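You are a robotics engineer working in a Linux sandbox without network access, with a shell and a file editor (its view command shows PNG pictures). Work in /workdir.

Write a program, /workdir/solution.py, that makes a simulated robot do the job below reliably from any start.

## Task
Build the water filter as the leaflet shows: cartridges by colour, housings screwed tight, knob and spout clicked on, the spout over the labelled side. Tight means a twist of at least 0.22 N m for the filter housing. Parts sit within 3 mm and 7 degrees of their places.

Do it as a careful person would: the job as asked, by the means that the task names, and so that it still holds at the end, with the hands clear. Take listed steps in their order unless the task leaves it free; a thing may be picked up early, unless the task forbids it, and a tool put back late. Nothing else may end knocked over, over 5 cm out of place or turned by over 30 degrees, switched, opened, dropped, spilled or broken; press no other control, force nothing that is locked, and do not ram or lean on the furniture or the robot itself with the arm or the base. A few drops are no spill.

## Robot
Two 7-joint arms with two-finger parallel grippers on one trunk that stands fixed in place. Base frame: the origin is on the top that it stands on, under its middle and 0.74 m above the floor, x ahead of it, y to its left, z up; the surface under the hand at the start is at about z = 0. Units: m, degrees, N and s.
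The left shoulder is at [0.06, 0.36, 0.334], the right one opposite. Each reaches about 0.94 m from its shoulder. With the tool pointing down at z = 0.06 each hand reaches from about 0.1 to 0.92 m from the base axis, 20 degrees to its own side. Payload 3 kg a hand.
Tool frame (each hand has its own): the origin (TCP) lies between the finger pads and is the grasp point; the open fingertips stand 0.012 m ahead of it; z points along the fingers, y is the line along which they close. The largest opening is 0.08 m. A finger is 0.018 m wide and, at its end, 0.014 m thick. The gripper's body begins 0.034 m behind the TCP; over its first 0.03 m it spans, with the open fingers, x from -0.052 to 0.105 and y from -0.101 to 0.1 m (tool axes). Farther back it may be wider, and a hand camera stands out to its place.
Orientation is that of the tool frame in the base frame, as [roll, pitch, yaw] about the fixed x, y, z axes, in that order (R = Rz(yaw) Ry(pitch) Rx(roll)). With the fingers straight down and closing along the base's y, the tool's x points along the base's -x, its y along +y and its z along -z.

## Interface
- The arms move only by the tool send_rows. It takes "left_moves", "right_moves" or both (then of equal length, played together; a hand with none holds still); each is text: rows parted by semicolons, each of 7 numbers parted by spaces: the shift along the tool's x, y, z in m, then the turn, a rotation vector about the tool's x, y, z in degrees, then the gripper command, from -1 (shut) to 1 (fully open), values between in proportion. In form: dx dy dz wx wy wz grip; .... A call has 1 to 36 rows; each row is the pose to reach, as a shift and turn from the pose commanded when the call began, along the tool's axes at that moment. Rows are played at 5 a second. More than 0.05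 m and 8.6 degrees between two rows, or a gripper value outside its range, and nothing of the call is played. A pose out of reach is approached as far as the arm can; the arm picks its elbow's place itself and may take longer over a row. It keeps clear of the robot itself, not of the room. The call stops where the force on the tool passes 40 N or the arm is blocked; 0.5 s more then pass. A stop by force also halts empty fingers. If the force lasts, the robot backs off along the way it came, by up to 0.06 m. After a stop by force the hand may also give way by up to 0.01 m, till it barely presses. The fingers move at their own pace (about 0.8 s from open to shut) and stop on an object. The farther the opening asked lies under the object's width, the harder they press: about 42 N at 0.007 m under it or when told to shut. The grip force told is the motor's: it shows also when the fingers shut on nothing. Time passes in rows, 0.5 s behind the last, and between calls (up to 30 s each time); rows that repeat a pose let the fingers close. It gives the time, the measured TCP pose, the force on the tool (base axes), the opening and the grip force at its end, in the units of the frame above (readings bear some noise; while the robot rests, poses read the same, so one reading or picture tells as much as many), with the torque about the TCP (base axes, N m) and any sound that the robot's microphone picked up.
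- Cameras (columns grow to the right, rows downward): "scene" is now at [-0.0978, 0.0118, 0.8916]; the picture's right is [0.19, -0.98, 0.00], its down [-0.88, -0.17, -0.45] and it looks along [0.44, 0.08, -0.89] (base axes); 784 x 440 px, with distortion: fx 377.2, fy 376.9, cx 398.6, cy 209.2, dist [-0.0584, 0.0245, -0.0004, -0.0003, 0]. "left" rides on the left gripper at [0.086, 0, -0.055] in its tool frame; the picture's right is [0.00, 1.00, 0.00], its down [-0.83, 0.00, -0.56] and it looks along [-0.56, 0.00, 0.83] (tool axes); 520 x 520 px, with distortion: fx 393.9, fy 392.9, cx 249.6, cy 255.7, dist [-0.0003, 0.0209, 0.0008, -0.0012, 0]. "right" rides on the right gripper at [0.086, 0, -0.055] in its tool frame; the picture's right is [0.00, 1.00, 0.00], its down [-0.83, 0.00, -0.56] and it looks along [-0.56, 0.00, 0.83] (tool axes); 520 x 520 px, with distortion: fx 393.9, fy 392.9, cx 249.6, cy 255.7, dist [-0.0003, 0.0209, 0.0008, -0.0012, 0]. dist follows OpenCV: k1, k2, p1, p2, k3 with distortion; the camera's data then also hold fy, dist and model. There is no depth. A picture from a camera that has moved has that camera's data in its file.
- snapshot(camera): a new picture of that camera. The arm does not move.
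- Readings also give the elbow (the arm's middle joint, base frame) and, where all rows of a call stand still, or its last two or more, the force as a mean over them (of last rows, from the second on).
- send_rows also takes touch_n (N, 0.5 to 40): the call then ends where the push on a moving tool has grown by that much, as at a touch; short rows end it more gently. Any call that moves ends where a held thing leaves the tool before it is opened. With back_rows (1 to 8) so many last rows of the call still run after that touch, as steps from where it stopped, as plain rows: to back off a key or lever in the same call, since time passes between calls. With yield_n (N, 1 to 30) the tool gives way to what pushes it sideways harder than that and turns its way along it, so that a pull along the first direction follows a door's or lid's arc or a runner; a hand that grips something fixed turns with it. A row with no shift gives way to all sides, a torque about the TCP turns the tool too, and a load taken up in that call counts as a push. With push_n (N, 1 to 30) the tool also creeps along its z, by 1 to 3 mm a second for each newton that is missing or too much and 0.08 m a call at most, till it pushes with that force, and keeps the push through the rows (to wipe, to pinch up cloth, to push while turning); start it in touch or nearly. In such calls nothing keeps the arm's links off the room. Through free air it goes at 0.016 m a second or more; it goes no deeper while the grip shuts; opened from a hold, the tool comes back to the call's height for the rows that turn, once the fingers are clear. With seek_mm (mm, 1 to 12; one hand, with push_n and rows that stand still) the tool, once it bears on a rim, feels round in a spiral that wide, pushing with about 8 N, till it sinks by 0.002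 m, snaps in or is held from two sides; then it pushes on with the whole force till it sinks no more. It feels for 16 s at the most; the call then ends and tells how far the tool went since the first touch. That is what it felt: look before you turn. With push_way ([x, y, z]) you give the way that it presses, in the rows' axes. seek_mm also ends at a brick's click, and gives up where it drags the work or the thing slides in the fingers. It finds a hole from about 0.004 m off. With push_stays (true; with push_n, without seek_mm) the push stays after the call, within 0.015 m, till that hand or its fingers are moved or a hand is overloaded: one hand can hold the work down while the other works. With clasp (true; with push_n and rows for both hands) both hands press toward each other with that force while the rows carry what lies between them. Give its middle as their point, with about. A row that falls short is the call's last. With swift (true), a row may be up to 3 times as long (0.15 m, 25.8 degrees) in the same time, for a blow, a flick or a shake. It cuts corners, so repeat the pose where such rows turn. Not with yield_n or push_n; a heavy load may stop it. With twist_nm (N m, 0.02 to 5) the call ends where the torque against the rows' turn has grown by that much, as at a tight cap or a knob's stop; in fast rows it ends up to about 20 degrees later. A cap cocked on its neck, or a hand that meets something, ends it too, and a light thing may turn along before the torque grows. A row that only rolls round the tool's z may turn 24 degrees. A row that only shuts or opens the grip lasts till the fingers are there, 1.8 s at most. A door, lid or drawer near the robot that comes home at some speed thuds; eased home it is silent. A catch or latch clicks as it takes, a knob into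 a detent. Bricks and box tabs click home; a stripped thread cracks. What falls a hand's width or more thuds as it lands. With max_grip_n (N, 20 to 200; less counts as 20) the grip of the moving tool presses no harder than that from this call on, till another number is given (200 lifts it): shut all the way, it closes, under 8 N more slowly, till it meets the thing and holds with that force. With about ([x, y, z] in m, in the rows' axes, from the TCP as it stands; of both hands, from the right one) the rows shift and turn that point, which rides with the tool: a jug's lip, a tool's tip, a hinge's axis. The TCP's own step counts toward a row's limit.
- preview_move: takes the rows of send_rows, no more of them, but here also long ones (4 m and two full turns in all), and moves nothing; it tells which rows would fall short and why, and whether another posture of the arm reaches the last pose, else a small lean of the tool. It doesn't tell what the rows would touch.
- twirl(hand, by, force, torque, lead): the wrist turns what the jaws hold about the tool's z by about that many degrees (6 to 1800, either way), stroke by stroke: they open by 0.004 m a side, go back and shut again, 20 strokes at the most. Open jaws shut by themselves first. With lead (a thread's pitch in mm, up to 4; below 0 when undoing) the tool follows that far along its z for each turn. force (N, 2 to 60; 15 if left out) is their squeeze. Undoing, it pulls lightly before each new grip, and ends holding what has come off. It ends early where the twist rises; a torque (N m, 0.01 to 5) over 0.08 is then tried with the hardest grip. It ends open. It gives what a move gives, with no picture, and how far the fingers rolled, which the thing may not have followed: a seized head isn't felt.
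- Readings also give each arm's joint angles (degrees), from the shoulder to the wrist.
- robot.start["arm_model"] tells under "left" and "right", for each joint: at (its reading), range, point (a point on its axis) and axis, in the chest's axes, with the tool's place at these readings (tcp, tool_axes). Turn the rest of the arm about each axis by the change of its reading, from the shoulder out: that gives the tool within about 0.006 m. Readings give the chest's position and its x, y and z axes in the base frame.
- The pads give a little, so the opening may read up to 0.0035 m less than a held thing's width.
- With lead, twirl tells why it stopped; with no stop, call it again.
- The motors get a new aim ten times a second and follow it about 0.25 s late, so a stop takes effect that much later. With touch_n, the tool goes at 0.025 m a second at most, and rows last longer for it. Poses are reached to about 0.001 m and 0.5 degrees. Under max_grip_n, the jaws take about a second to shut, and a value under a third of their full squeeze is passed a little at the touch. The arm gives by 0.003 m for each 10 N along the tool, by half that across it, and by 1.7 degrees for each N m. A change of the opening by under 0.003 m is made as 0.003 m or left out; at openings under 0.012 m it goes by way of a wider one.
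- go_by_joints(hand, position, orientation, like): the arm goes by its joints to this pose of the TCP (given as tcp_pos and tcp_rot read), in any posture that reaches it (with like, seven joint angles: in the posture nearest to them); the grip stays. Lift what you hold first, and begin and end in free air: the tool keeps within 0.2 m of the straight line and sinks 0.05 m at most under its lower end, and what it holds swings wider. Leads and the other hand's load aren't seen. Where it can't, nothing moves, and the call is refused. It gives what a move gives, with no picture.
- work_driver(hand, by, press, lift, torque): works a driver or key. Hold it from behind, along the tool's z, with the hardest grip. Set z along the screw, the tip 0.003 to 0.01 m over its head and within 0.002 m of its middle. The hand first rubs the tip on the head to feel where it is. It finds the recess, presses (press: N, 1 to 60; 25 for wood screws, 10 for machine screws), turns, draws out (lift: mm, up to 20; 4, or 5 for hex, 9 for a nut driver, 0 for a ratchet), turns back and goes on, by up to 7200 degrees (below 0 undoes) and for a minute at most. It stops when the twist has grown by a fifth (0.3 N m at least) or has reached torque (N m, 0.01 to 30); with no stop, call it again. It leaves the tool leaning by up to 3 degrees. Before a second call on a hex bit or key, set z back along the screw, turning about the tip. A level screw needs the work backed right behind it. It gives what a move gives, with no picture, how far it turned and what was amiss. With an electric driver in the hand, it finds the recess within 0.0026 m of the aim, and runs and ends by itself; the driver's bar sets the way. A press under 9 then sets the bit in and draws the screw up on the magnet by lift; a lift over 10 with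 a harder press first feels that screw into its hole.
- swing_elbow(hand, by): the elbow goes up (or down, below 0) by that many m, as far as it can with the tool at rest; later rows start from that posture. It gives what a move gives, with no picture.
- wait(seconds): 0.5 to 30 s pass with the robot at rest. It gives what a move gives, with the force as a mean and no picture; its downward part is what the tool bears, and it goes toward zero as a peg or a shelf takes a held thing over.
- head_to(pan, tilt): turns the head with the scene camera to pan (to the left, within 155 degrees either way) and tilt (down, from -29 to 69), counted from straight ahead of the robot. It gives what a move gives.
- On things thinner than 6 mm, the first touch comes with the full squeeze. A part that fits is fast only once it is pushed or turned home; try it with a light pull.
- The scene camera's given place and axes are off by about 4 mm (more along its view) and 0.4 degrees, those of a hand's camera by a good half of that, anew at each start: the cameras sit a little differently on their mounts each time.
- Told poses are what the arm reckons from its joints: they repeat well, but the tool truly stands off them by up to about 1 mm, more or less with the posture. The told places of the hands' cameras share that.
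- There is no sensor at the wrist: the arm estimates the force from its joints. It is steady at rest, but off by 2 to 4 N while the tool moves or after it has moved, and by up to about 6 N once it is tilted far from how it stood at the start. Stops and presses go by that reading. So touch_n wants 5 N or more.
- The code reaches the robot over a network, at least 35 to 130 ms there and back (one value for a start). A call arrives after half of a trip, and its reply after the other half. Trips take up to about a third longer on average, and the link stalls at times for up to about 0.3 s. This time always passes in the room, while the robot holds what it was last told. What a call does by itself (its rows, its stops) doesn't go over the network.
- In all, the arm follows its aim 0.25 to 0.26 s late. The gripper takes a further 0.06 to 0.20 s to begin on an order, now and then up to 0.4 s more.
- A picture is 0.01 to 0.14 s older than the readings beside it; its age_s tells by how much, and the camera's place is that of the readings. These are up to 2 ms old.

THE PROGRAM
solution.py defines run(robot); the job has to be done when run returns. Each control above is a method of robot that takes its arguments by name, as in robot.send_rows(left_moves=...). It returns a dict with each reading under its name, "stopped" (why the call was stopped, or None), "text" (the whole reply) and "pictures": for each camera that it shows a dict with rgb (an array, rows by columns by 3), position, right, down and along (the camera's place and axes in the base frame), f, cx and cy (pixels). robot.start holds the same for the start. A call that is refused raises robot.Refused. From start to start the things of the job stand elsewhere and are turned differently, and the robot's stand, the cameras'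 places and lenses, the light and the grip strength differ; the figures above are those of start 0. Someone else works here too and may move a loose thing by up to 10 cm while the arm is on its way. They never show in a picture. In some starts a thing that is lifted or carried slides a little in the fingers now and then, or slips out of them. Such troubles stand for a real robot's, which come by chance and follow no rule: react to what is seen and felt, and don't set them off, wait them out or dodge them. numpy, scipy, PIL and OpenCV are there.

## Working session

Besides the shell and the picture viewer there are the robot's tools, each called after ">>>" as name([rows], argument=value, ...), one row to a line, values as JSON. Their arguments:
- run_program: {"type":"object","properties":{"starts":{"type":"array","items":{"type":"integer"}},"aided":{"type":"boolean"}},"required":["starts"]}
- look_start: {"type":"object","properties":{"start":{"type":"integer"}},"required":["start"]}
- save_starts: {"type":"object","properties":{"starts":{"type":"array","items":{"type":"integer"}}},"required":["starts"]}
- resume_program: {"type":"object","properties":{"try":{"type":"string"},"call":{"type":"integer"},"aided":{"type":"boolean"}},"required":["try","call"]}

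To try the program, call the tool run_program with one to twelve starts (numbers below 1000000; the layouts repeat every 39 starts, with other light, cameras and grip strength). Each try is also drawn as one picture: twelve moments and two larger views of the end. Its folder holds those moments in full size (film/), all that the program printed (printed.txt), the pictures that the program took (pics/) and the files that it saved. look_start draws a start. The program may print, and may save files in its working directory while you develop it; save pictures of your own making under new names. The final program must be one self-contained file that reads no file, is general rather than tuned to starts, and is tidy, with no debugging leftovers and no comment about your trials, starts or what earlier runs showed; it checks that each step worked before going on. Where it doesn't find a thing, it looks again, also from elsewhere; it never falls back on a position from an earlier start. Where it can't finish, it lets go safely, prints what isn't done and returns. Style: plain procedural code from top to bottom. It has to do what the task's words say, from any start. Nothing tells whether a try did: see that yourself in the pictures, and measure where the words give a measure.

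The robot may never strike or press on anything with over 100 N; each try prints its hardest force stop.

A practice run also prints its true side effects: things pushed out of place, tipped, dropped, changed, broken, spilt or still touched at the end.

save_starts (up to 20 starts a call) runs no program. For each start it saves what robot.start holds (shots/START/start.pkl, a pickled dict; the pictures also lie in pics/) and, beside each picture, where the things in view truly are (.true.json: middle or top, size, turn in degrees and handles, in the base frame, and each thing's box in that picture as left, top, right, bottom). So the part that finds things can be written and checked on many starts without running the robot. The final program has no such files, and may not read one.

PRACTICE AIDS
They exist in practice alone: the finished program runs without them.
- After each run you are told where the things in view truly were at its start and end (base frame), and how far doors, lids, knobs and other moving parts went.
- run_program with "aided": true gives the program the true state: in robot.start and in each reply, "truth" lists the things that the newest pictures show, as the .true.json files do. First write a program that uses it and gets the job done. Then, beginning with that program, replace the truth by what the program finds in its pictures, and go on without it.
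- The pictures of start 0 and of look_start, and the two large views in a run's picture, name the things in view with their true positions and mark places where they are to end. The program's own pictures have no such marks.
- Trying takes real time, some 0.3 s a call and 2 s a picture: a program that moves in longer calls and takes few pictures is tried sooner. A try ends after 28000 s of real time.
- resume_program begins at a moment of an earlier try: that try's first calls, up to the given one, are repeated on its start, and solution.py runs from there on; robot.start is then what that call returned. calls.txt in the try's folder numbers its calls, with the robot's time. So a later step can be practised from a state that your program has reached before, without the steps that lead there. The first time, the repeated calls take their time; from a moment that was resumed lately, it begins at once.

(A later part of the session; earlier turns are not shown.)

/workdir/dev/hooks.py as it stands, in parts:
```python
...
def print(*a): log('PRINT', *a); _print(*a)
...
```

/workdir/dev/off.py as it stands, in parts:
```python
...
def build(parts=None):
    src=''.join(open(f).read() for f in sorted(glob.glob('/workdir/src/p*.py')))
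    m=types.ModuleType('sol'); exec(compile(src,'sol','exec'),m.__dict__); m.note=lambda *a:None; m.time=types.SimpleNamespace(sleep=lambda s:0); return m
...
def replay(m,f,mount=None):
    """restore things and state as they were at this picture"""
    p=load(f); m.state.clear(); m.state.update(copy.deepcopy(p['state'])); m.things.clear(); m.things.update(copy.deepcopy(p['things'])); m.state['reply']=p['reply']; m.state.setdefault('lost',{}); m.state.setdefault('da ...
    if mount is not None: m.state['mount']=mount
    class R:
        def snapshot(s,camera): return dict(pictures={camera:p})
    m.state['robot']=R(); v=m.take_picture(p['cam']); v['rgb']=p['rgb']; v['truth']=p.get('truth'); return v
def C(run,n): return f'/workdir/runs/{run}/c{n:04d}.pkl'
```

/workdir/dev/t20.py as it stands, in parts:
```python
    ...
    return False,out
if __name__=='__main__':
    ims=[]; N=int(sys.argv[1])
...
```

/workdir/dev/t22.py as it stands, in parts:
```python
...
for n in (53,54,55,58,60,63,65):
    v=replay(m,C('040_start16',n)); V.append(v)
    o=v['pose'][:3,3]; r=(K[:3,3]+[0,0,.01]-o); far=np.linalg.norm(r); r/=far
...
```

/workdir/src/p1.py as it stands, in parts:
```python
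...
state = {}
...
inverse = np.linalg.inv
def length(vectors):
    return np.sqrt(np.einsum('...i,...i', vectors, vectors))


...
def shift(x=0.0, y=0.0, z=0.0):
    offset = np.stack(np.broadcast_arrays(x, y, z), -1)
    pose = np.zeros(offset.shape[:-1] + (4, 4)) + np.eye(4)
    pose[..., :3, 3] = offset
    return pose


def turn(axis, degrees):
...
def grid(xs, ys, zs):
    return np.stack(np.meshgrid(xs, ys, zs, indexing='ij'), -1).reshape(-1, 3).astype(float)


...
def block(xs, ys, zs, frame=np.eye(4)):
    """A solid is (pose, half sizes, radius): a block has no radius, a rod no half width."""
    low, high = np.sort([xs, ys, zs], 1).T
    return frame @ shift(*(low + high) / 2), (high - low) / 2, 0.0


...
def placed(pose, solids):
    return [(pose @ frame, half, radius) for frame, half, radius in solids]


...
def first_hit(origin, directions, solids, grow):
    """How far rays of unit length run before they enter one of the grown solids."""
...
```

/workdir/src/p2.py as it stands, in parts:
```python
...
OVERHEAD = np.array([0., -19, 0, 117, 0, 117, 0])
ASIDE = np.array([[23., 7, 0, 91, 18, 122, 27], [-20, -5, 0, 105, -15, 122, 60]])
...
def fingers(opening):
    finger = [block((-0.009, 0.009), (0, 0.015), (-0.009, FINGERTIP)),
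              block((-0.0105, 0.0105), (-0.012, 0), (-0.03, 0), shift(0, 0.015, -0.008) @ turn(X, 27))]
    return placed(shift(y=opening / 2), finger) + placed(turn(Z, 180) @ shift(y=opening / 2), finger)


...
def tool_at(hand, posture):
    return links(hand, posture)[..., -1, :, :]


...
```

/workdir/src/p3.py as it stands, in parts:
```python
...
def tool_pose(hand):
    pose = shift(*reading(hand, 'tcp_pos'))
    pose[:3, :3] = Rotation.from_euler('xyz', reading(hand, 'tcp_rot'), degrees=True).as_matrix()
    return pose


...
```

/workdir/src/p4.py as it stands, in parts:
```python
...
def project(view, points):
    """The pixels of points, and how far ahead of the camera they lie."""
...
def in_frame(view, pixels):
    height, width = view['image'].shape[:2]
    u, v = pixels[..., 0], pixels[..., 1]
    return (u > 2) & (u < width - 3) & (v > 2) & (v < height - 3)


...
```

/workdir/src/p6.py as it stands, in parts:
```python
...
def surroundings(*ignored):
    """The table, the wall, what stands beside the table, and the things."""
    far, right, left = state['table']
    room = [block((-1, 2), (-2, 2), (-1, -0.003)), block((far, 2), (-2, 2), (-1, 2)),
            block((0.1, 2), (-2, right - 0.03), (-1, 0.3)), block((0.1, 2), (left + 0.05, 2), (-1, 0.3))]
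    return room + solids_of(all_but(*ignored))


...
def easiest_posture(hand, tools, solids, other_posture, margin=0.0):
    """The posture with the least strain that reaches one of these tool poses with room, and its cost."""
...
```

View /workdir/dev/o.png

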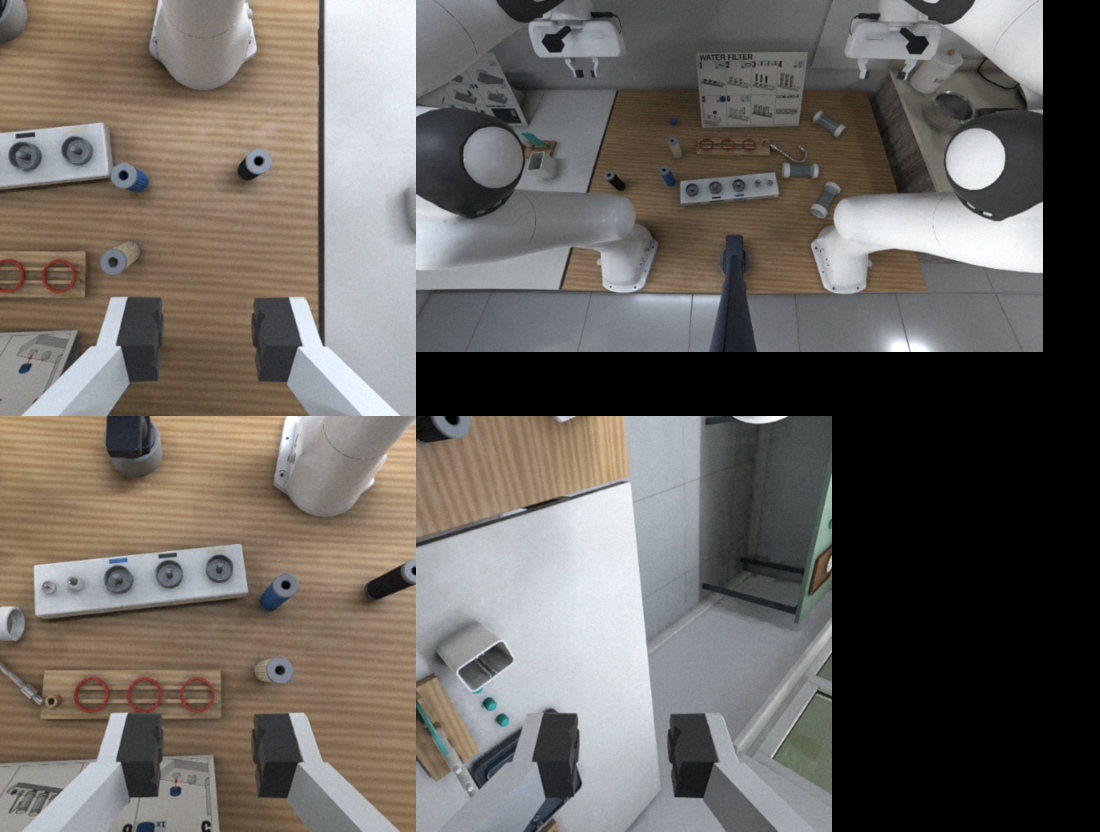

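```bash
cd /workdir && cat > dev/t24.py <<'E'
import sys,time; sys.path.insert(0,'/workdir/dev')
from off import *
m=build(); v=replay(m,C('040_start16',53)); print(m.state['table'])
cam=m.inverse(m.tool_pose('left'))@v['pose']
P=m.grid(np.arange(0.72,0.04,-0.04),np.arange(0.64,-0.65,-0.04),0.01)
def seen(h,q,gap):
    T=m.tool_at(h,np.array(q,float)); w=dict(v,pose=T@cam); o=w['pose'][:3,3]; r=P-o; far=m.length(r)
    return m.in_frame(w,m.project(w,P))&(m.first_hit(o,r/far[:,None],m.placed(T,m.fingers(gap)),0.002)>far)
def show(c):
    for x,row in zip(np.arange(0.72,0.04,-0.04),c.reshape(17,-1)): print('%.2f'%x,''.join('.123456789'[k] for k in row))
if __name__=='__main__':
    for name,Q in (('over',[m.OVERHEAD]),('a0',[m.ASIDE[0]]),('a1',[m.ASIDE[1]]),('all',[m.OVERHEAD,*m.ASIDE])):
        print(name,[m.tool_at('left',q)[:3,3] for q in Q]); show(sum((seen(h,q,.028)&seen(h,q,0.08)).astype(int) for h in (m.HANDS if name=='all' else ['left']) for q in Q))
E
OMP_NUM_THREADS=1 python3 dev/t24.py
```

```text
(np.float64(0.7800000000000005), np.float64(-0.6199999999999998), np.float64(0.5700000000000013))
over [array([0.3802, 0.36  , 0.4679])]
0.72 .................................
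0.68 .....1111........................
0.64 .....1111........................
0.60 .....1111........................
0.56 ......111........................
0.52 ......111........................
0.48 .....1111........................
0.44 1111111111111111.................
0.40 1111111111111111.................
0.36 1111111111111111.................
0.32 1111111111111111.................
0.28 1111111111111111.................
0.24 1111111111111111.................
0.20 1111111111111111.................
0.16 1111111111111111.................
0.12 1111111111111111.................
0.08 1111111111111111.................
a0 [array([0.4456, 0.1217, 0.4615])]
0.72 .................................
0.68 .................................
0.64 ...........1111..................
0.60 ...........1111..................
0.56 ...........1111..................
0.52 ............111..................
0.48 ...........1111......1...........
0.44 ....111111111111111111...........
0.40 ....111111111111111111...........
0.36 ....111111111111111111...........
0.32 ....111111111111111111...........
0.28 ....111111111111111111...........
0.24 ....111111111111111111...........
0.20 ....111111111111111111...........
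0.16 ....1111111111111111111..........
0.12 ....1111111111111111111..........
0.08 ...11111111111111111111..........
a1 [array([0.393 , 0.5424, 0.4653])]
0.72 .................................
0.68 .................................
0.64 .................................
0.60 .................................
0.56 .................................
0.52 .................................
0.48 .................................
0.44 .................................
0.40 .................................
0.36 1................................
0.32 111..............................
0.28 11111............................
0.24 111111...........................
0.20 111111...........................
0.16 11111............................
0.12 11111............................
0.08 11111............................
all [array([0.3802, 0.36  , 0.4679]), array([0.4456, 0.1217, 0.4615]), array([0.393 , 0.5424, 0.4653])]
0.72 .................................
0.68 .....1111..............1111......
0.64 .....1111..1111..1111..1111......
0.60 .....1111..1111...111..1111......
0.56 ......111..1111...111...111......
0.52 ......111...111...111...111......
0.48 .....1111..1112.1.1111.1111......
0.44 111122222223333333333322222211111
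0.40 111122222223333333333322222211111
0.36 211122222223333333333322222211122
0.32 222122222233333333333322222212222
0.28 222232222233333333333322222332222
0.24 222233222233333333333322222332222
0.20 222233222233333333333322222332222
0.16 222232222233333333333332222232222
0.12 222232222233333333333332222232222
0.08 222332222233333333333332222232222
```

```bash
cd /workdir && cat > dev/t25.py <<'E'
from t24 import *
R=np.random.default_rng(0); m.state['table']=(0.70,-0.55,0.55); S=m.surroundings(*m.things)+[m.block((0.45,1),(-1,1),(0,0.3))]
m.state['reply']={h+'_joint angles':m.OVERHEAD.copy() for h in m.HANDS}
cands=[]
for i in range(2500):
    T=m.shift(R.uniform(.25,.47),R.uniform(.1,.52),R.uniform(.43,.52))@m.turn(2,R.uniform(0,360))@m.turn(0,180)@m.turn(1,R.uniform(-5,35))
    q,c=m.easiest_posture('left',[T],S,m.PARKED,0.05)
    if c<0.35 and np.minimum(q-m.LOWEST,m.HIGHEST-q).min()>22:
        q=q.round(); cands.append((q,sum((seen(h,q,.028)&seen(h,q,0.08)).astype(int) for h in m.HANDS),c))
print(len(cands))
base=sum((seen(h,q,.028)&seen(h,q,0.08)).astype(int) for h in m.HANDS for q in (m.OVERHEAD,m.ASIDE[0]))
w=(P[:,0]<0.70)*(abs(P[:,1])<0.61)
val=lambda c:(np.array([0,1,1.5,1.7,1.8,1.85,1.9,1.9,1.9,1.9])[c]*w).mean()
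best=sorted(cands,key=lambda k:-val(base+k[1]))[:4]
for b in best: print(b[0],val(base+b[1]),b[2],m.tool_at('left',b[0])[:3,3])
show(base+best[0][1])
pairs=sorted(((val(base+a[1]+b[1]),i,j) for i,a in enumerate(cands) for j,b in enumerate(cands[:i]) if val(base+a[1])>val(base)+0.15),reverse=True)[:3]
for s,i,j in pairs: print(s,cands[i][0],cands[j][0])
show(base+cands[pairs[0][1]][1]+cands[pairs[0][2]][1])
E
cd dev; OMP_NUM_THREADS=1 python3 t25.py
```

```text
(np.float64(0.7800000000000005), np.float64(-0.6199999999999998), np.float64(0.5700000000000013))
1945
[ -17.  -33.   -3.  124.   -0.   90. -106.] 1.3742424242424243 0.09169194260841684 [0.4042 0.4873 0.5109]
[ -31.  -45.    0.  139.    2.   87. -110.] 1.3672905525846701 0.12191537703876654 [0.3277 0.5126 0.4629]
[ -5. -26.  -3. 119.  -2.  86. -94.] 1.3563279857397503 0.07301584501184233 [0.4699 0.4265 0.5107]
[-11. -25.  -1. 118.  -2.  87. -90.] 1.3538324420677361 0.06868017436414164 [0.4663 0.4542 0.5106]
0.72 ....1111111112222211111111111....
0.68 ...112222111111222111112222111...
0.64 ...112222112222223222112222111111
0.60 ...112222112222222222112233222111
0.56 111211222112222222333222333222111
0.52 111222333222222222333222333222111
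0.48 111223333223334232333323333222111
0.44 222344444445555555555544444433222
0.40 222344444445555555555544444433222
0.36 222344444445555555554433333323222
0.32 222344444455555555444433333322111
0.28 221233333344444555444433333332111
0.24 111233333344445555544433333332111
0.20 111233333344445555544433333332111
0.16 111233333344445555555443333332111
0.12 111233333344455555544443333332111
0.08 111223333345555555544443333331111
1.5306595365418896 [ -31.  -45.    0.  139.    2.   87. -110.] [-24. -46.  -1. 136.  -6.  90. -86.]
1.5288770053475935 [ -20.  -32.    1.  129.   -5.   82. -110.] [ -17.  -33.   -3.  124.   -0.   90. -106.]
1.5276292335115864 [ -31.  -45.    0.  139.    2.   87. -110.] [ -17.  -33.   -3.  124.   -0.   90. -106.]
0.72 ..1111223322222211222223321111111
0.68 .11113344332223222222234443322211
0.64 222223344333444223333233444332221
0.60 223334534334444222442234444333322
0.56 233333444324444222444333444333332
0.52 233333444333444323444333444333332
0.48 223334444334444233444434444333322
0.44 334455555556665555666655555544433
0.40 334455555556665555566655444433322
0.36 334455555556666554555544444433322
0.32 123344444455556664555544444433321
0.28 122344444455555565555544444443221
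0.24 112344444455555575555544444443211
0.20 112344444455555576555544444443211
0.16 111344444455555677755554444443111
0.12 111344444455667776555554444443111
0.08 111244444455444555455554444441111
```

```bash
cd /workdir; wc -l src/*.py; cat src/p1.py src/p2.py
```

```text
  232 src/p1.py
  110 src/p2.py
  111 src/p3.py
  193 src/p4.py
  344 src/p5.py
  454 src/p6.py
  124 src/p7.py
  576 src/p8.py
 2144 total
"""Build the water filter in the leaflet's order: rings, cartridges, housings, knob, spout.

Things are found by their colours in overhead pictures and measured by fitting their outlines to
close pictures. Every move is checked against a model of the table, the things and the robot.
Poses are 4 x 4 matrices in the base frame; lengths are in metres and angles in degrees.
"""
import itertools
import time

import cv2
import numpy as np
from scipy.sparse.csgraph import dijkstra
from scipy.spatial.transform import Rotation

state = {}
things = {}


class Trouble(Exception):
    """A step did not go as planned."""


# ---------------------------------------------------------------------------------- geometry

X, Y, Z = 0, 1, 2
inverse = np.linalg.inv


def length(vectors):
    return np.sqrt(np.einsum('...i,...i', vectors, vectors))


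def ramp(value, low, high):
    return np.clip((value - low) / (high - low), 0, 1)


def shift(x=0.0, y=0.0, z=0.0):
    offset = np.stack(np.broadcast_arrays(x, y, z), -1)
    pose = np.zeros(offset.shape[:-1] + (4, 4)) + np.eye(4)
    pose[..., :3, 3] = offset
    return pose


def turn(axis, degrees):
    angle = np.radians(degrees)
    i, j = (axis + 1) % 3, (axis + 2) % 3
    pose = np.zeros(np.shape(angle) + (4, 4)) + np.eye(4)
    pose[..., i, i] = pose[..., j, j] = np.cos(angle)
    pose[..., j, i] = np.sin(angle)
    pose[..., i, j] = -np.sin(angle)
    return pose


def as_pose(motion):
    """The pose of six numbers: a shift and a rotation vector."""
    pose = shift(*motion[:3])
    pose[:3, :3] = Rotation.from_rotvec(np.radians(motion[3:])).as_matrix()
    return pose


def as_motion(pose):
    return np.r_[pose[:3, 3], np.degrees(Rotation.from_matrix(pose[:3, :3]).as_rotvec())]


def roll_pitch_yaw(pose):
    yaw = np.arctan2(pose[Y, X], pose[X, X])
    rest = turn(Z, -np.degrees(yaw)) @ pose
    roll, pitch = np.arctan2(-rest[Y, Z], rest[Y, Y]), np.arctan2(-rest[Z, X], rest[X, X])
    return np.degrees([roll, pitch, yaw]).tolist()


def apply(pose, points):
    return points @ np.swapaxes(pose[..., :3, :3], -1, -2) + pose[..., None, :3, 3]


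def at_height(pose, z):
    return shift(z=z - pose[Z, 3]) @ pose


def tilt_of(pose):
    return np.degrees(np.arccos(np.clip(pose[Z, Z], -1, 1)))


def grid(xs, ys, zs):
    return np.stack(np.meshgrid(xs, ys, zs, indexing='ij'), -1).reshape(-1, 3).astype(float)


def circles(*rims, x=0.0, y=0.0, count=40):
    """Points on level circles, each given as (radius, height)."""
    angle = np.linspace(0, 2 * np.pi, count, endpoint=False)
    return np.vstack([np.c_[x + r * np.cos(angle), y + r * np.sin(angle), z + 0 * angle]
                      for r, z in rims])


def block(xs, ys, zs, frame=np.eye(4)):
    """A solid is (pose, half sizes, radius): a block has no radius, a rod no half width."""
    low, high = np.sort([xs, ys, zs], 1).T
    return frame @ shift(*(low + high) / 2), (high - low) / 2, 0.0


def rod(radius, zs, x=0.0, y=0.0, frame=np.eye(4)):
    return frame @ shift(x, y, np.mean(zs)), np.array([0, 0, np.ptp(zs) / 2]), radius


def placed(pose, solids):
    return [(pose @ frame, half, radius) for frame, half, radius in solids]


def skin(solids, gap=0.013):
    """Points on the surfaces of solids."""
    found = []
    for frame, half, radius in solids:
        xs, ys, zs = (np.linspace(-h, h, int(2 * h / gap) + 2) for h in half)
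        if radius:
            points = circles(*[(radius, z) for z in zs], count=int(6.3 * radius / gap) + 4)
        else:
            points = grid(xs, ys, zs)
            points = points[np.isclose(abs(points), half).any(1)]
        found.append(apply(frame, points))
    return np.vstack(found)


def corner_distance(a, b):
    """The signed distance from a square corner, given those from its two sides."""
    return np.sqrt(np.maximum(a, 0) ** 2 + np.maximum(b, 0) ** 2) + np.minimum(np.maximum(a, b), 0)


def distance(points, solids, most=0.12):
    """How far each point is from the nearest solid, up to a limit; below zero inside."""
    flat = points.reshape(-1, 3)
    least = np.full(len(flat), most)
    low, high = flat.min(0) - most, flat.max(0) + most
    frames, halves, radii = map(np.array, zip(*solids))
    extent = np.einsum('nij,nj->ni', abs(frames[:, :3, :3]), halves) + radii[:, None]
    near = ((frames[:, :3, 3] + extent > low) & (frames[:, :3, 3] - extent < high)).all(1)
    for frame, half, radius in zip(frames[near], halves[near], radii[near]):
        x, y, z = abs(frame[:3, :3].T @ (flat - frame[:3, 3]).T) - half[:, None]
        least = np.minimum(least, corner_distance(corner_distance(x, y) - radius, z))
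    return least.reshape(points.shape[:-1])


def first_hit(origin, directions, solids, grow):
    """How far rays of unit length run before they enter one of the grown solids."""
    nearest = np.full(len(directions), np.inf)
    for frame, half, radius in solids:
        start, size = origin - frame[:3, 3], half + grow + [radius, radius, 0]
        close = np.flatnonzero(start @ start - (directions @ start) ** 2 < size @ size)
        if not len(close):
            continue
        start, way = start @ frame[:3, :3], frame[:3, :3].T @ directions[close].T + 1e-12
        middle, extent = -start[:, None] / way, abs(size[:, None] / way)
        enter, leave = (middle - extent).max(0), (middle + extent).min(0)
        if radius:
            square = way[X] ** 2 + way[Y] ** 2
            middle = -(start[:2] @ way[:2]) / square
            inside = middle ** 2 + (size[X] ** 2 - start[:2] @ start[:2]) / square
            extent = np.sqrt(inside.clip(0))
            enter, leave = np.maximum(enter, middle - extent), np.minimum(leave, middle + extent)
        nearest[close] = np.minimum(nearest[close], np.where((enter < leave) & (enter > 0), enter, np.inf))
    return nearest


# ---------------------------------------------------------------------------------- the parts
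# A part's frame has its origin in the middle of its underside as it is fitted, z up.

NECKS = (-0.135, -0.05, 0.035)
SOCKET, STEM = 0.105, 0.152
COLOURS = ('beige', 'black', 'blue')
RINGS_ON_BOARD = (-0.110, -0.023, 0.064)
HOLDERS = {'board': shift(0.124, 0.010, 0.0125), 'base': shift(SOCKET, 0, 0.0425)}
SPOUT_LEAN = 3
ARCH = shift(0.035, 0, 0.125)
LEAFLET_FRONT = shift(-0.096, 0, 0.002) @ turn(Y, 28)
SIZE = {'ring': (0.0285, 0.005), 'cartridge': (0.0185, 0.112), 'housing': (0.0285, 0.13),
        'knob': (0.014, 0.02)}
MIDDLE = {'spout': 0.08, **{kind: height / 2 for kind, (_, height) in SIZE.items()}}

SOLIDS = {
    'base': [block((-0.178, 0.178), (-0.043, 0.043), (0, 0.035)),
             *[rod(0.023, (0.036, 0.053), x) for x in NECKS],
             *[rod(0.006, (0.036, 0.063), x) for x in NECKS],
             rod(0.0105, (0.036, 0.058), SOCKET), rod(0.011, (0.036, 0.044), STEM),
             rod(0.003, (0.044, 0.055), STEM)],
    'board': [block((-0.15, 0.15), (-0.04, 0.04), (0, 0.011)),
              block((-0.142, 0.096), (-0.014, 0.014), (0.011, 0.019)),
              rod(0.0095, (0.012, 0.032), 0.124, 0.010)],
    'leaflet': [block((0, 0.1), (-0.21, 0.21), (0, 0.297), LEAFLET_FRONT)],
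    'ring': [rod(0.0275, (0.0005, 0.0045))],
    'cartridge': [rod(0.018, (0, 0.112)), rod(0.0185, (0.107, 0.112))],
    'housing': [rod(0.0285, (0, 0.02)), rod(0.0265, (0.02, 0.113)), rod(0.028, (0.113, 0.126)),
                rod(0.024, (0.126, 0.13))],
    'knob': [rod(0.0135, (0, 0.016)), rod(0.01, (0.016, 0.02))],
    'spout': [rod(0.005, (0, 0.125)), rod(0.009, (0.02, 0.043)), rod(0.005, (0.11, 0.125), 0.07),
              *[rod(0.005, (-0.007, 0.007), -0.0345, 0, ARCH @ turn(Y, a))
                for a in np.arange(11.25, 180, 22.5)]],
}


def rounded_rectangle(half_x, half_y, radius, z):
    return np.vstack([circles((radius, z), x=x * (half_x - radius), y=y * (half_y - radius), count=12)
                      for x in (-1, 1) for y in (-1, 1)])


# Each set of points stands for the outline of its convex hull.
OUTLINES = {
    'base': [np.vstack([rounded_rectangle(0.18, 0.045, 0.004, z) for z in (0.004, 0.032)]
                       + [rounded_rectangle(0.1777, 0.0426, 0.002, z) for z in (0, 0.036)]),
             *[circles((0.023, 0.036), (0.023, 0.051), (0.022, 0.052), x=x) for x in NECKS],
             *[grid([x - 0.016, x + 0.016], [-0.04, -0.032], [0.0362]) for x in NECKS[1:]],
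             circles((0.0106, 0.036), (0.0106, 0.0578), x=SOCKET),
             circles((0.011, 0.036), (0.011, 0.044), x=STEM),
             circles((0.003, 0.044), (0.003, 0.054), (0.002, 0.055), x=STEM)],
    'board': [grid([-0.15, 0.15], [-0.04, 0.04], [0, 0.012])],
    'ring': [circles((0.027, 0), (0.0282, 0.0011), (0.0282, 0.0039), (0.027, 0.005))],
    'cartridge': [circles((0.017, 0), (0.0184, 0.0015), (0.0184, 0.007)),
                  circles((0.0184, 0.105), (0.0184, 0.1105), (0.017, 0.112)),
                  circles((0.0178, 0.007), (0.0178, 0.105)),
                  *[circles((radius, z)) for radius in (0.0079, 0.017) for z in (0, 0.112)]],
    'housing': [circles((0.0283, 0), (0.0283, 0.02)), circles((0.0266, 0.02), (0.0266, 0.1122)),
                circles((0.0277, 0.1122), (0.0277, 0.1257), (0.0238, 0.13)), circles((0.0238, 0.13))],
    'knob': [circles((0.0137, 0), (0.0137, 0.016), (0.0109, 0.02))],
    'leaflet': [apply(LEAFLET_FRONT, grid(0, [-0.21, 0.21], [0, 0.297]))],
    'collar': [circles((0.009, 0.02), (0.009, 0.043)), circles((0.009, 0.043))],
    # Chrome mirrors the table at its flanks, so that only the core of the spout's tube stands out.
    'spout': [circles((0.0066, 0.02), (0.0066, 0.043)), circles((0.0036, 0.045), (0.0036, 0.125)),
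              circles((0.0036, 0.11), (0.0036, 0.125), x=0.07),
              *[apply(ARCH @ turn(Y, np.array([a, a + 22.5])),
                      circles((0.0036, 0), x=-0.035, count=16)).reshape(-1, 3)
                for a in np.arange(0, 180, 22.5)]],
}
SOLIDS['collar'] = SOLIDS['spout']


# ---------------------------------------------------------------------------------- the robot's shape

HANDS = ('left', 'right')
OTHER = {'left': 'right', 'right': 'left'}
MIRROR = {'left': -1, 'right': 1}
UPPER_ARM, FOREARM, HAND = np.array([[0.0825, 0, 0.316], [-0.0825, 0, 0.384], [-0.088, 0, 0.207]])
JOINT_AXES = (Z, Y, Z, Y, Z, Y, Z)
JOINT_OFFSETS = {3: UPPER_ARM, 4: FOREARM, 6: HAND}
LOWEST = np.array([-164, -99, -164, 35, -164, -33, -209])
HIGHEST = np.array([164, 99, 164, 174, 164, 179, 119])
PARKED = np.array([25., -22, -45, 90, 0, 100, -30])
OVERHEAD = np.array([0., -19, 0, 117, 0, 117, 0])
ASIDE = np.array([[23., 7, 0, 91, 18, 122, 27], [-20, -5, 0, 105, -15, 122, 60]])
FINGERTIP = 0.013
STAND = [rod(0.025, (0, 0.8), frame=turn(Y, -6.8)), rod(0.05, (0, 0.1)),
         *[block((-0.1, 0.12), (y - 0.1, y + 0.1), (0, 0.03)) for y in (-0.36, 0.36)]]

# Balls that cover the right arm: link, centre in the link's frame, radius. The left arm mirrors it.
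BALLS = np.array([
    [0, 0, 0, -0.27, 0.085], [0, -0.08, 0, -0.28, 0.08], [1, 0, 0, -0.17, 0.06],
    [1, 0, -0.03, -0.09, 0.06], [1, 0, -0.07, 0, 0.062], [1, 0, 0, 0, 0.06], [2, 0, 0.07, 0, 0.062],
    [2, 0, 0.035, 0.08, 0.06], [2, 0, 0, 0.16, 0.058], [3, 0, 0, 0.23, 0.058],
    [3, 0.045, 0.03, 0.28, 0.058], [3, 0.0825, 0.055, 0.316, 0.056], [4, 0, -0.055, 0, 0.056],
    [4, -0.045, -0.03, 0.04, 0.058], [4, -0.0825, 0, 0.1, 0.058], [5, 0, 0, -0.22, 0.058],
    [5, 0, 0.04, -0.17, 0.045], [5, 0, 0.07, -0.115, 0.04], [5, 0, 0.08, -0.06, 0.04],
    [5, 0, 0.075, 0, 0.055], [6, 0, 0, 0, 0.055], [6, -0.088, 0, -0.035, 0.05],
    [6, -0.088, 0, 0.02, 0.05], [7, 0, 0, -0.13, 0.047], [7, 0, 0.075, -0.11, 0.03],
    [7, 0, -0.075, -0.11, 0.03], [7, 0, 0.077, -0.06, 0.032], [7, 0, -0.077, -0.06, 0.032],
    [7, 0, 0.035, -0.065, 0.034], [7, 0, -0.035, -0.065, 0.034], [7, -0.03, 0, -0.06, 0.028],
    [7, 0.093, 0, -0.065, 0.028], [7, 0.05, 0, -0.08, 0.018], [7, 0, 0.048, -0.012, 0.026],
    [7, 0, -0.048, -0.012, 0.026], [7, 0, 0, -0.01, 0.026]])
BALL_LINK, BALL_RADIUS = BALLS[:, 0].astype(int), BALLS[:, 4]

GRIPPER_BODY = [block((-0.022, 0.022), (-0.102, 0.102), (-0.034, -0.115)),
                block((-0.052, -0.022), (-0.018, 0.018), (-0.04, -0.08)),
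                block((0.07, 0.113), (-0.016, 0.016), (-0.042, -0.088)),
                block((0.022, 0.07), (-0.012, 0.012), (-0.06, -0.095))]


def fingers(opening):
    finger = [block((-0.009, 0.009), (0, 0.015), (-0.009, FINGERTIP)),
              block((-0.0105, 0.0105), (-0.012, 0), (-0.03, 0), shift(0, 0.015, -0.008) @ turn(X, 27))]
    return placed(shift(y=opening / 2), finger) + placed(turn(Z, 180) @ shift(y=opening / 2), finger)


def links(hand, posture):
    """The frames of an arm's eight links; the last is the tool's."""
    frames = [shift(0.06, -0.36 * MIRROR[hand], 0.334) + np.zeros(np.shape(posture)[:-1] + (4, 4))]
    for joint, axis in enumerate(JOINT_AXES):
        step = turn(axis, posture[..., joint] * (MIRROR[hand] if axis == Z else 1))
        step[..., :3, 3] = JOINT_OFFSETS.get(joint, 0)
        frames.append(frames[-1] @ step)
    return np.stack(frames, -3)


def tool_at(hand, posture):
    return links(hand, posture)[..., -1, :, :]


def arm_balls(hand, posture):
    frames = links(hand, posture)[..., BALL_LINK, :3, :]
    centres = BALLS[:, 1:4] * [1, MIRROR[hand], 1]
    return np.einsum('...nij,nj->...ni', frames[..., :3], centres) + frames[..., 3]


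def postures(hand, tool):
    """The postures that reach a tool pose, for the last joint in steps of four degrees."""
    mirror = MIRROR[hand]
    last = np.arange(LOWEST[6] + 3, HIGHEST[6], 4.0)
    wrist = tool @ turn(Z, -mirror * last) @ shift(*-HAND)
    span = wrist[:, :3, 3] - [0.06, -0.36 * mirror, 0.334]
    upper, fore = length(UPPER_ARM), length(FOREARM)
    cosine = (length(span) ** 2 - upper ** 2 - fore ** 2) / (2 * upper * fore)
    elbow = np.degrees(np.arccos(cosine.clip(-1, 1)) + np.arctan2(UPPER_ARM[X], UPPER_ARM[Z])
                       - np.arctan2(FOREARM[X], FOREARM[Z]))
    in_forearm = turn(Y, -elbow)[:, :3, :3] @ UPPER_ARM + FOREARM
    in_wrist = np.einsum('nji,nj->ni', wrist[:, :3, :3], span)
    sine = -in_wrist[:, Y] / in_forearm[:, X]
    possible = (abs(cosine) < 1) & (abs(sine) < 1)
    angle = np.degrees(np.arcsin(sine.clip(-1, 1)))
    found = []
    for roll, flip in itertools.product((angle, 180 - angle), (1, -1)):
        bend = np.degrees(np.arctan2(in_forearm[:, X] * np.cos(np.radians(roll)), in_forearm[:, Z])
                          - np.arctan2(in_wrist[:, X], in_wrist[:, Z]))
        arm = wrist @ turn(Y, -bend) @ turn(Z, -roll) @ turn(Y, -elbow)
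        shoulder = np.degrees([mirror * np.arctan2(flip * arm[:, Y, Z], flip * arm[:, X, Z]),
                               flip * np.arccos(arm[:, Z, Z].clip(-1, 1)),
                               mirror * np.arctan2(flip * arm[:, Z, Y], -flip * arm[:, Z, X])])
        posture = (np.c_[shoulder.T, elbow, mirror * roll, bend, last] - LOWEST) % 360 + LOWEST
        found.append(posture[possible & (posture < HIGHEST).all(1)])
    return np.vstack(found)


def follow(hand, posture, goal):
    """Where the least joint motion leads on a short way to the goal, and whether it arrives."""
    signs = np.array([MIRROR[hand] if axis == Z else 1 for axis in JOINT_AXES])
    for _ in range(3):
        frames = links(hand, posture)[..., :3, :]
        tool = frames[..., -1, :, :]
        spin = sum(np.cross(tool[..., i], goal[..., :3, i]) for i in range(3)) / 2
        error = np.concatenate([goal[..., :3, 3] - tool[..., 3], 0.3 * spin], -1)
        axes = np.stack([frames[..., i + 1, :, axis] for i, axis in enumerate(JOINT_AXES)], -2)
        axes = axes * signs[:, None]
        levers = tool[..., None, :, 3] - frames[..., 1:, :, 3]
        effect = np.concatenate([np.cross(axes, levers), 0.3 * axes], -1)
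        normal = np.swapaxes(effect, -1, -2) @ effect + 1e-5 * np.eye(6)
        posture = posture + np.degrees(effect @ np.linalg.solve(normal, error[..., None]))[..., 0]
    return posture, length(error) < 0.002
```

```bash
cd /workdir; cat src/p3.py src/p4.py
```

```text
# ---------------------------------------------------------------------------------- moving the hands

def call(control, **arguments):
    state['reply'] = getattr(state['robot'], control)(**arguments)
    return state['reply']


def reading(hand, name):
    return np.array(state['reply'][f'{hand}_{name}'], float)


def joints(hand):
    return reading(hand, 'joint angles')


def tool_pose(hand):
    pose = shift(*reading(hand, 'tcp_pos'))
    pose[:3, :3] = Rotation.from_euler('xyz', reading(hand, 'tcp_rot'), degrees=True).as_matrix()
    return pose


def heard(*sounds):
    lines = [line for line in state['reply']['text'].splitlines() if line.startswith('heard')]
    return any(sound in line for sound in sounds for line in lines)


def lose(name):
    """Forget where a thing is; a part may from now on lie in any way, most likely near its last place."""
    thing = things.pop(name)
    if thing['kind'] in MIDDLE:
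        state['lost'][name] = (thing['pose'] @ shift(z=MIDDLE[thing['kind']]))[:2, 3]


def check_load(hand):
    """Notice a thing that has left the fingers, and keep the place of one that has not."""
    load = state['load']
    if load and load['hand'] == hand:
        things[load['name']]['pose'] = tool_pose(hand) @ load['hold']
        if ('left the tool' in (state['reply']['stopped'] or '') or reading(hand, 'grip_force') < 0.5
                or reading(hand, 'finger_gap') < min(load['gap'] - 0.002, 0.6 * load['gap'])):
            state.update(load=None, shaken=True)
            lose(load['name'])
            raise Trouble(f'the {load["name"]} left the fingers')


def play(hand, motions, **options):
    """Play rows, each a motion from the present pose; tell why they were stopped, if so."""
    rows = ';'.join(' '.join(f'{n:.5f}' for n in (*motion, state['grip'][hand])) for motion in motions)
    stopped = call('send_rows', **{f'{hand}_moves': rows}, **options)['stopped']
    check_load(hand)
    return stopped


def set_fingers(hand, opening, **options):
    state['grip'][hand] = opening / 0.04 - 1
    play(hand, [np.zeros(6)], **options)


def slide(hand, goal, speed=0.16, **options):
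    """Move the tool in a straight line; tell why it was stopped, if so."""
    motion = as_motion(inverse(tool_pose(hand)) @ goal)
    count = int(max(length(motion[:3]) * 5 / speed, length(motion[3:]) / 6)) + 1
    parts = np.arange(1, min(count, 36) + 1) / count
    stopped = play(hand, [motion * part for part in parts], **options)
    return slide(hand, goal, speed, **options) if count > 36 and not stopped else stopped


def balk(hand, reason):
    """Give up on a move, and note the tool's pose as one to keep away from."""
    state['balked'].append((hand, tool_pose(hand)))
    raise Trouble(reason)


def reach(hand, goal, speed=0.16, within=0.002, tip=np.zeros(3)):
    """Move through free air, and correct until the tip, given in the tool's frame, is in place."""
    for _ in range(3):
        if slide(hand, goal, speed):
            balk(hand, 'the hand met something on its way')
        miss = length(apply(tool_pose(hand), tip[None]) - apply(goal, tip[None]))[0]
        if miss < within:
            return
    if miss > 0.003:
        balk(hand, 'the hand fell short of its goal')


def lower_to_touch(hand, goal, force=7, speed=0.02):
    """Move toward the goal until something is felt; tell how far above the goal that was."""
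    slide(hand, goal, speed, touch_n=force)
    return tool_pose(hand)[Z, 3] - goal[Z, 3]


def swing(hand, posture):
    """Go straight in joint space, in legs on which the tool keeps near a straight line."""
    start = joints(hand)
    path = tool_at(hand, np.linspace(start, posture, 9))[:, :3, 3]
    stray = length(path - np.linspace(path[0], path[-1], 9)).max()
    if stray < 0.16 and path[:, Z].min() > min(path[0, Z], path[-1, Z]) - 0.035:
        try:
            reply = call('go_by_joints', hand=hand, position=path[-1].tolist(),
                         orientation=roll_pitch_yaw(tool_at(hand, posture)), like=posture.tolist())
            check_load(hand)
            if reply['stopped'] or length(tool_pose(hand)[:3, 3] - path[-1]) > 0.01:
                raise Trouble('the arm was stopped on its way')
            return
        except state['robot'].Refused:
            if abs(posture - start).max() < 4:
                raise
    swing(hand, (start + posture) / 2)
    swing(hand, posture)


# ---------------------------------------------------------------------------------- pictures

def project(view, points):
    """The pixels of points, and how far ahead of the camera they lie."""
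    local = (points - view['pose'][:3, 3]) @ view['pose'][:3, :3]
    ahead = local[..., Z].clip(1e-4)
    x, y = local[..., X] / ahead, local[..., Y] / ahead
    k1, k2, p1, p2, k3 = view['dist']
    square = np.minimum(x * x + y * y, 4)
    radial = 1 + square * (k1 + square * (k2 + square * k3))
    u = x * radial + 2 * p1 * x * y + p2 * (square + 2 * x * x)
    v = y * radial + 2 * p2 * x * y + p1 * (square + 2 * y * y)
    return np.stack([view['f'] * u + view['cx'], view['fy'] * v + view['cy']], -1)


def in_frame(view, pixels):
    height, width = view['image'].shape[:2]
    u, v = pixels[..., 0], pixels[..., 1]
    return (u > 2) & (u < width - 3) & (v > 2) & (v < height - 3)


def sample(view, image, points):
    """The picture's values at those of the points that lie in it."""
    pixels = project(view, points)
    u, v = np.rint(pixels[in_frame(view, pixels)]).astype(int).T
    return image[v, u]


def colour_maps(view):
    """How much each pixel is of each colour, judged against the table's wood in this camera."""
    red, green, blue = np.moveaxis(np.log(view['image'] + 4), -1, 0)
    colour = np.stack([red - blue, green - (red + blue) / 2, (red + green + blue) / 3], -1)
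    if view['camera'] not in state['wood']:
        table = sample(view, colour, grid(np.arange(0.15, 0.7, 0.01), np.arange(-0.5, 0.5, 0.01), 0))
        state['wood'][view['camera']] = np.median(table[table[:, 0] > np.median(table[:, 0]) - 0.2], 0)
    warmth, tint, light = np.moveaxis(colour - state['wood'][view['camera']], -1, 0)
    slope = np.hypot(*np.gradient(light))
    maps = {'light': light, 'warmth': warmth, 'edge': ramp(slope, 0.04, 0.1),
            'black': ramp(light, -0.6, -1.0), 'dark': ramp(light, 0.25, -0.1),
            'red': cv2.dilate(ramp(tint, -0.04, -0.16) * ramp(warmth, -0.3, -0.1), np.ones((3, 3))),
            'blue': ramp(warmth, -0.7, -1.0) * ramp(light, -1.7, -1.3),
            'grey': ramp(warmth, -0.22, -0.4) * ramp(warmth, -0.95, -0.75) * ramp(light, -1.2, -0.9),
            'beige': ramp(warmth, -0.45, -0.33) * ramp(tint - 0.12 * warmth, 0.005, 0.03)
            * ramp(light, -1.0, -0.6), 'wood': ramp(warmth, -0.3, -0.15)}
    maps['other'] = 1 - maps['wood']
    maps['thin'] = cv2.morphologyEx(maps['other'], cv2.MORPH_TOPHAT, np.ones((17, 17)))
    maps['pale'] = maps['other'] * ramp(light, 0.1, 0.4)
    return maps


def robot_solids(camera):
    """What of the robot may stand in a camera's view."""
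    solids = list(STAND)
    for hand in HANDS:
        shown = (BALL_LINK < 7) | (hand != camera)
        solids += [rod(r, (-0.8 * r, 0.8 * r), frame=shift(*centre))
                   for centre, r in zip(arm_balls(hand, joints(hand))[shown], BALL_RADIUS[shown])]
        solids += placed(tool_pose(hand), fingers(reading(hand, 'finger_gap')))
    return solids


def take_picture(camera):
    time.sleep(0.2)
    picture = state['robot'].snapshot(camera=camera)['pictures'][camera]
    left, _, right = np.linalg.svd(np.column_stack([picture[k] for k in ('right', 'down', 'along')]))
    pose = shift(*picture['position'])
    pose[:3, :3] = left @ right
    view = {key: picture[key] for key in ('f', 'fy', 'cx', 'cy', 'dist')}
    view.update(camera=camera, pose=pose @ state['mount'].get(camera, np.eye(4)),
                image=cv2.GaussianBlur(picture['rgb'].astype(np.float32), (0, 0), 0.7),
                robot=robot_solids(camera))
    view['maps'] = colour_maps(view)
    return view


def solids_of(names):
    return [solid for name in names
            for solid in placed(things[name]['pose'], SOLIDS[things[name]['kind']])]


def all_but(*names):
    return [name for name in things if name not in names]


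# ---------------------------------------------------------------------------------- fitting outlines

def outline_points(view, kind, pose, hiding):
    """Points, in the thing's frame, on its visible outlines, with the outlines' normals."""
    points, normals = [], []
    for part in OUTLINES[kind]:
        pixels = project(view, apply(pose, part)).clip(-1e4, 1e4)
        corners = cv2.convexHull(pixels.astype(np.float32), returnPoints=False).ravel()
        ends = np.roll(corners, -1)
        sides = pixels[ends] - pixels[corners]
        marks = np.r_[0, np.cumsum(length(sides))]
        at = np.arange(1.5, marks[-1], max(3, marks[-1] / 600))
        side = np.searchsorted(marks, at, 'right') - 1
        share = ((at - marks[side]) / length(sides[side]))[:, None]
        points.append(part[corners[side]] * (1 - share) + part[ends[side]] * share)
        normals.append(sides[side, ::-1] * [1, -1] / length(sides[side])[:, None])
    points, normals = np.vstack(points), np.vstack(normals)
    origin = view['pose'][:3, 3]
    rays = apply(pose, points) - origin
    far = length(rays)
    rays /= far[:, None]
    shrink = 0.0025 if kind == 'spout' else 0.0006
    shown = (in_frame(view, project(view, apply(pose, points)))
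             & (first_hit(origin, rays, placed(pose, SOLIDS[kind]), -shrink) > far - 0.002)
             & (first_hit(origin, rays, hiding + view['robot'], 0.0015) > far - 0.003))
    return points[shown], normals[shown]


def edge_strengths(view, pixels, normals, offsets):
    """How sharply the colour changes at these offsets along each normal."""
    along = np.r_[offsets[0] - 0.5, offsets, offsets[-1] + 0.5]
    line = (pixels[:, None] + along[:, None] * normals[:, None]).astype(np.float32)
    colours = cv2.remap(view['image'], line[..., 0], line[..., 1], cv2.INTER_CUBIC,
                        borderMode=cv2.BORDER_REPLICATE)
    change = colours[:, 2:] - colours[:, :-2]
    brightness = change.mean(-1)
    return np.hypot(brightness, 2 * length(change - brightness[..., None]))


def best_guess(strengths, offsets, effects, now):
    """Search at random, ever more narrowly, for the change that lays most outline on edges."""
    gain = ramp(strengths, 2, 9) * (strengths >= cv2.dilate(strengths, np.ones((1, 9))) * 0.7)
    rows = np.arange(len(gain))[:, None]
    guesses = np.zeros((1, len(now)))
    for spread in (1.0, 0.6, 0.35, 0.2, 0.1, 0.05):
        guesses = np.repeat(guesses, 1500 // len(guesses), 0)
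        guesses[1:] += state['random'].normal(0, spread, guesses[1:].shape)
        blurred = cv2.GaussianBlur(gain, (41, 1), 1 + 4 * spread)
        at = np.rint((effects @ guesses.T - offsets[0]) * 2).astype(int).clip(0, len(offsets) - 1)
        score = blurred[rows, at].mean(0) / blurred.max(1).mean().clip(1e-6)
        guesses = guesses[np.argsort(0.004 * length(guesses + now) ** 2 - score)[:30]]
    return guesses[0]


def fit(views, kind, pose, frame, spread, hiding, mount_spread=np.zeros(6)):
    """Fit a thing's outlines to pictures.

    The thing may shift and turn in the given frame, and the camera on its mount, by about the
    given spreads. Returns the thing's pose, the camera's correction and the share of the outline
    that lies on edges.
    """
    spread = np.r_[spread, mount_spread]
    steps = np.diag(spread)[spread > 0]
    change = np.zeros(len(steps))

    def posed(change):
        motion = change @ steps
        return frame @ as_pose(motion[:6]) @ inverse(frame) @ pose, as_pose(motion[6:])

    def pixels_of(view, points, change):
        thing, mount = posed(change)
        return project(dict(view, pose=view['pose'] @ mount), apply(thing, points))

    for span in (45, 12, 4, 2.5, 2):
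        offsets = np.arange(-span, span + 0.1, 0.5)
        strengths, effects = [], []
        for view in views:
            thing, mount = posed(change)
            points, normals = outline_points(dict(view, pose=view['pose'] @ mount), kind, thing, hiding)
            if len(points):
                pixels = pixels_of(view, points, change)
                strengths.append(edge_strengths(view, pixels, normals, offsets))
                effects.append(np.column_stack([
                    ((pixels_of(view, points, change + 0.01 * step) - pixels) * normals).sum(1) * 100
                    for step in np.eye(len(change))]))
        if sum(map(len, strengths)) < 12:
            return pose, np.eye(4), 0.0
        strengths, effects = np.vstack(strengths), np.vstack(effects)
        if span > 5:
            scale = span / 45
            some = slice(None, None, len(strengths) // 400 + 1)
            change = change + scale * best_guess(strengths[some], offsets, effects[some] * scale,
                                                 change / scale * (span == 45))
            continue
        middle, before, after = strengths[:, 1:-1], strengths[:, :-2], strengths[:, 2:]
        peaks = middle * (middle >= after) * (middle > before) * np.exp(-(offsets[1:-1] / span) ** 2)
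        at = np.arange(len(peaks)), peaks.argmax(1)
        bend = np.maximum(2 * middle[at] - before[at] - after[at], 1e-6)
        miss = offsets[1:-1][at[1]] + (0.25 * (after[at] - before[at]) / bend).clip(-0.5, 0.5)
        weight = ramp(peaks.max(1), 2, 7)
        step = np.zeros(len(change))
        for tolerance in (span / 2, span / 3, 0.7, 0.6):
            trust = weight / (1 + ((miss - effects @ step) / tolerance) ** 2) ** 2
            normal = effects.T @ (effects * trust[:, None]) + np.eye(len(change))
            step = np.linalg.solve(normal, effects.T @ (trust * miss) - change)
        change = change + step
    return *posed(change), float(np.mean(weight * np.exp(-(miss - effects @ step) ** 2)))
```

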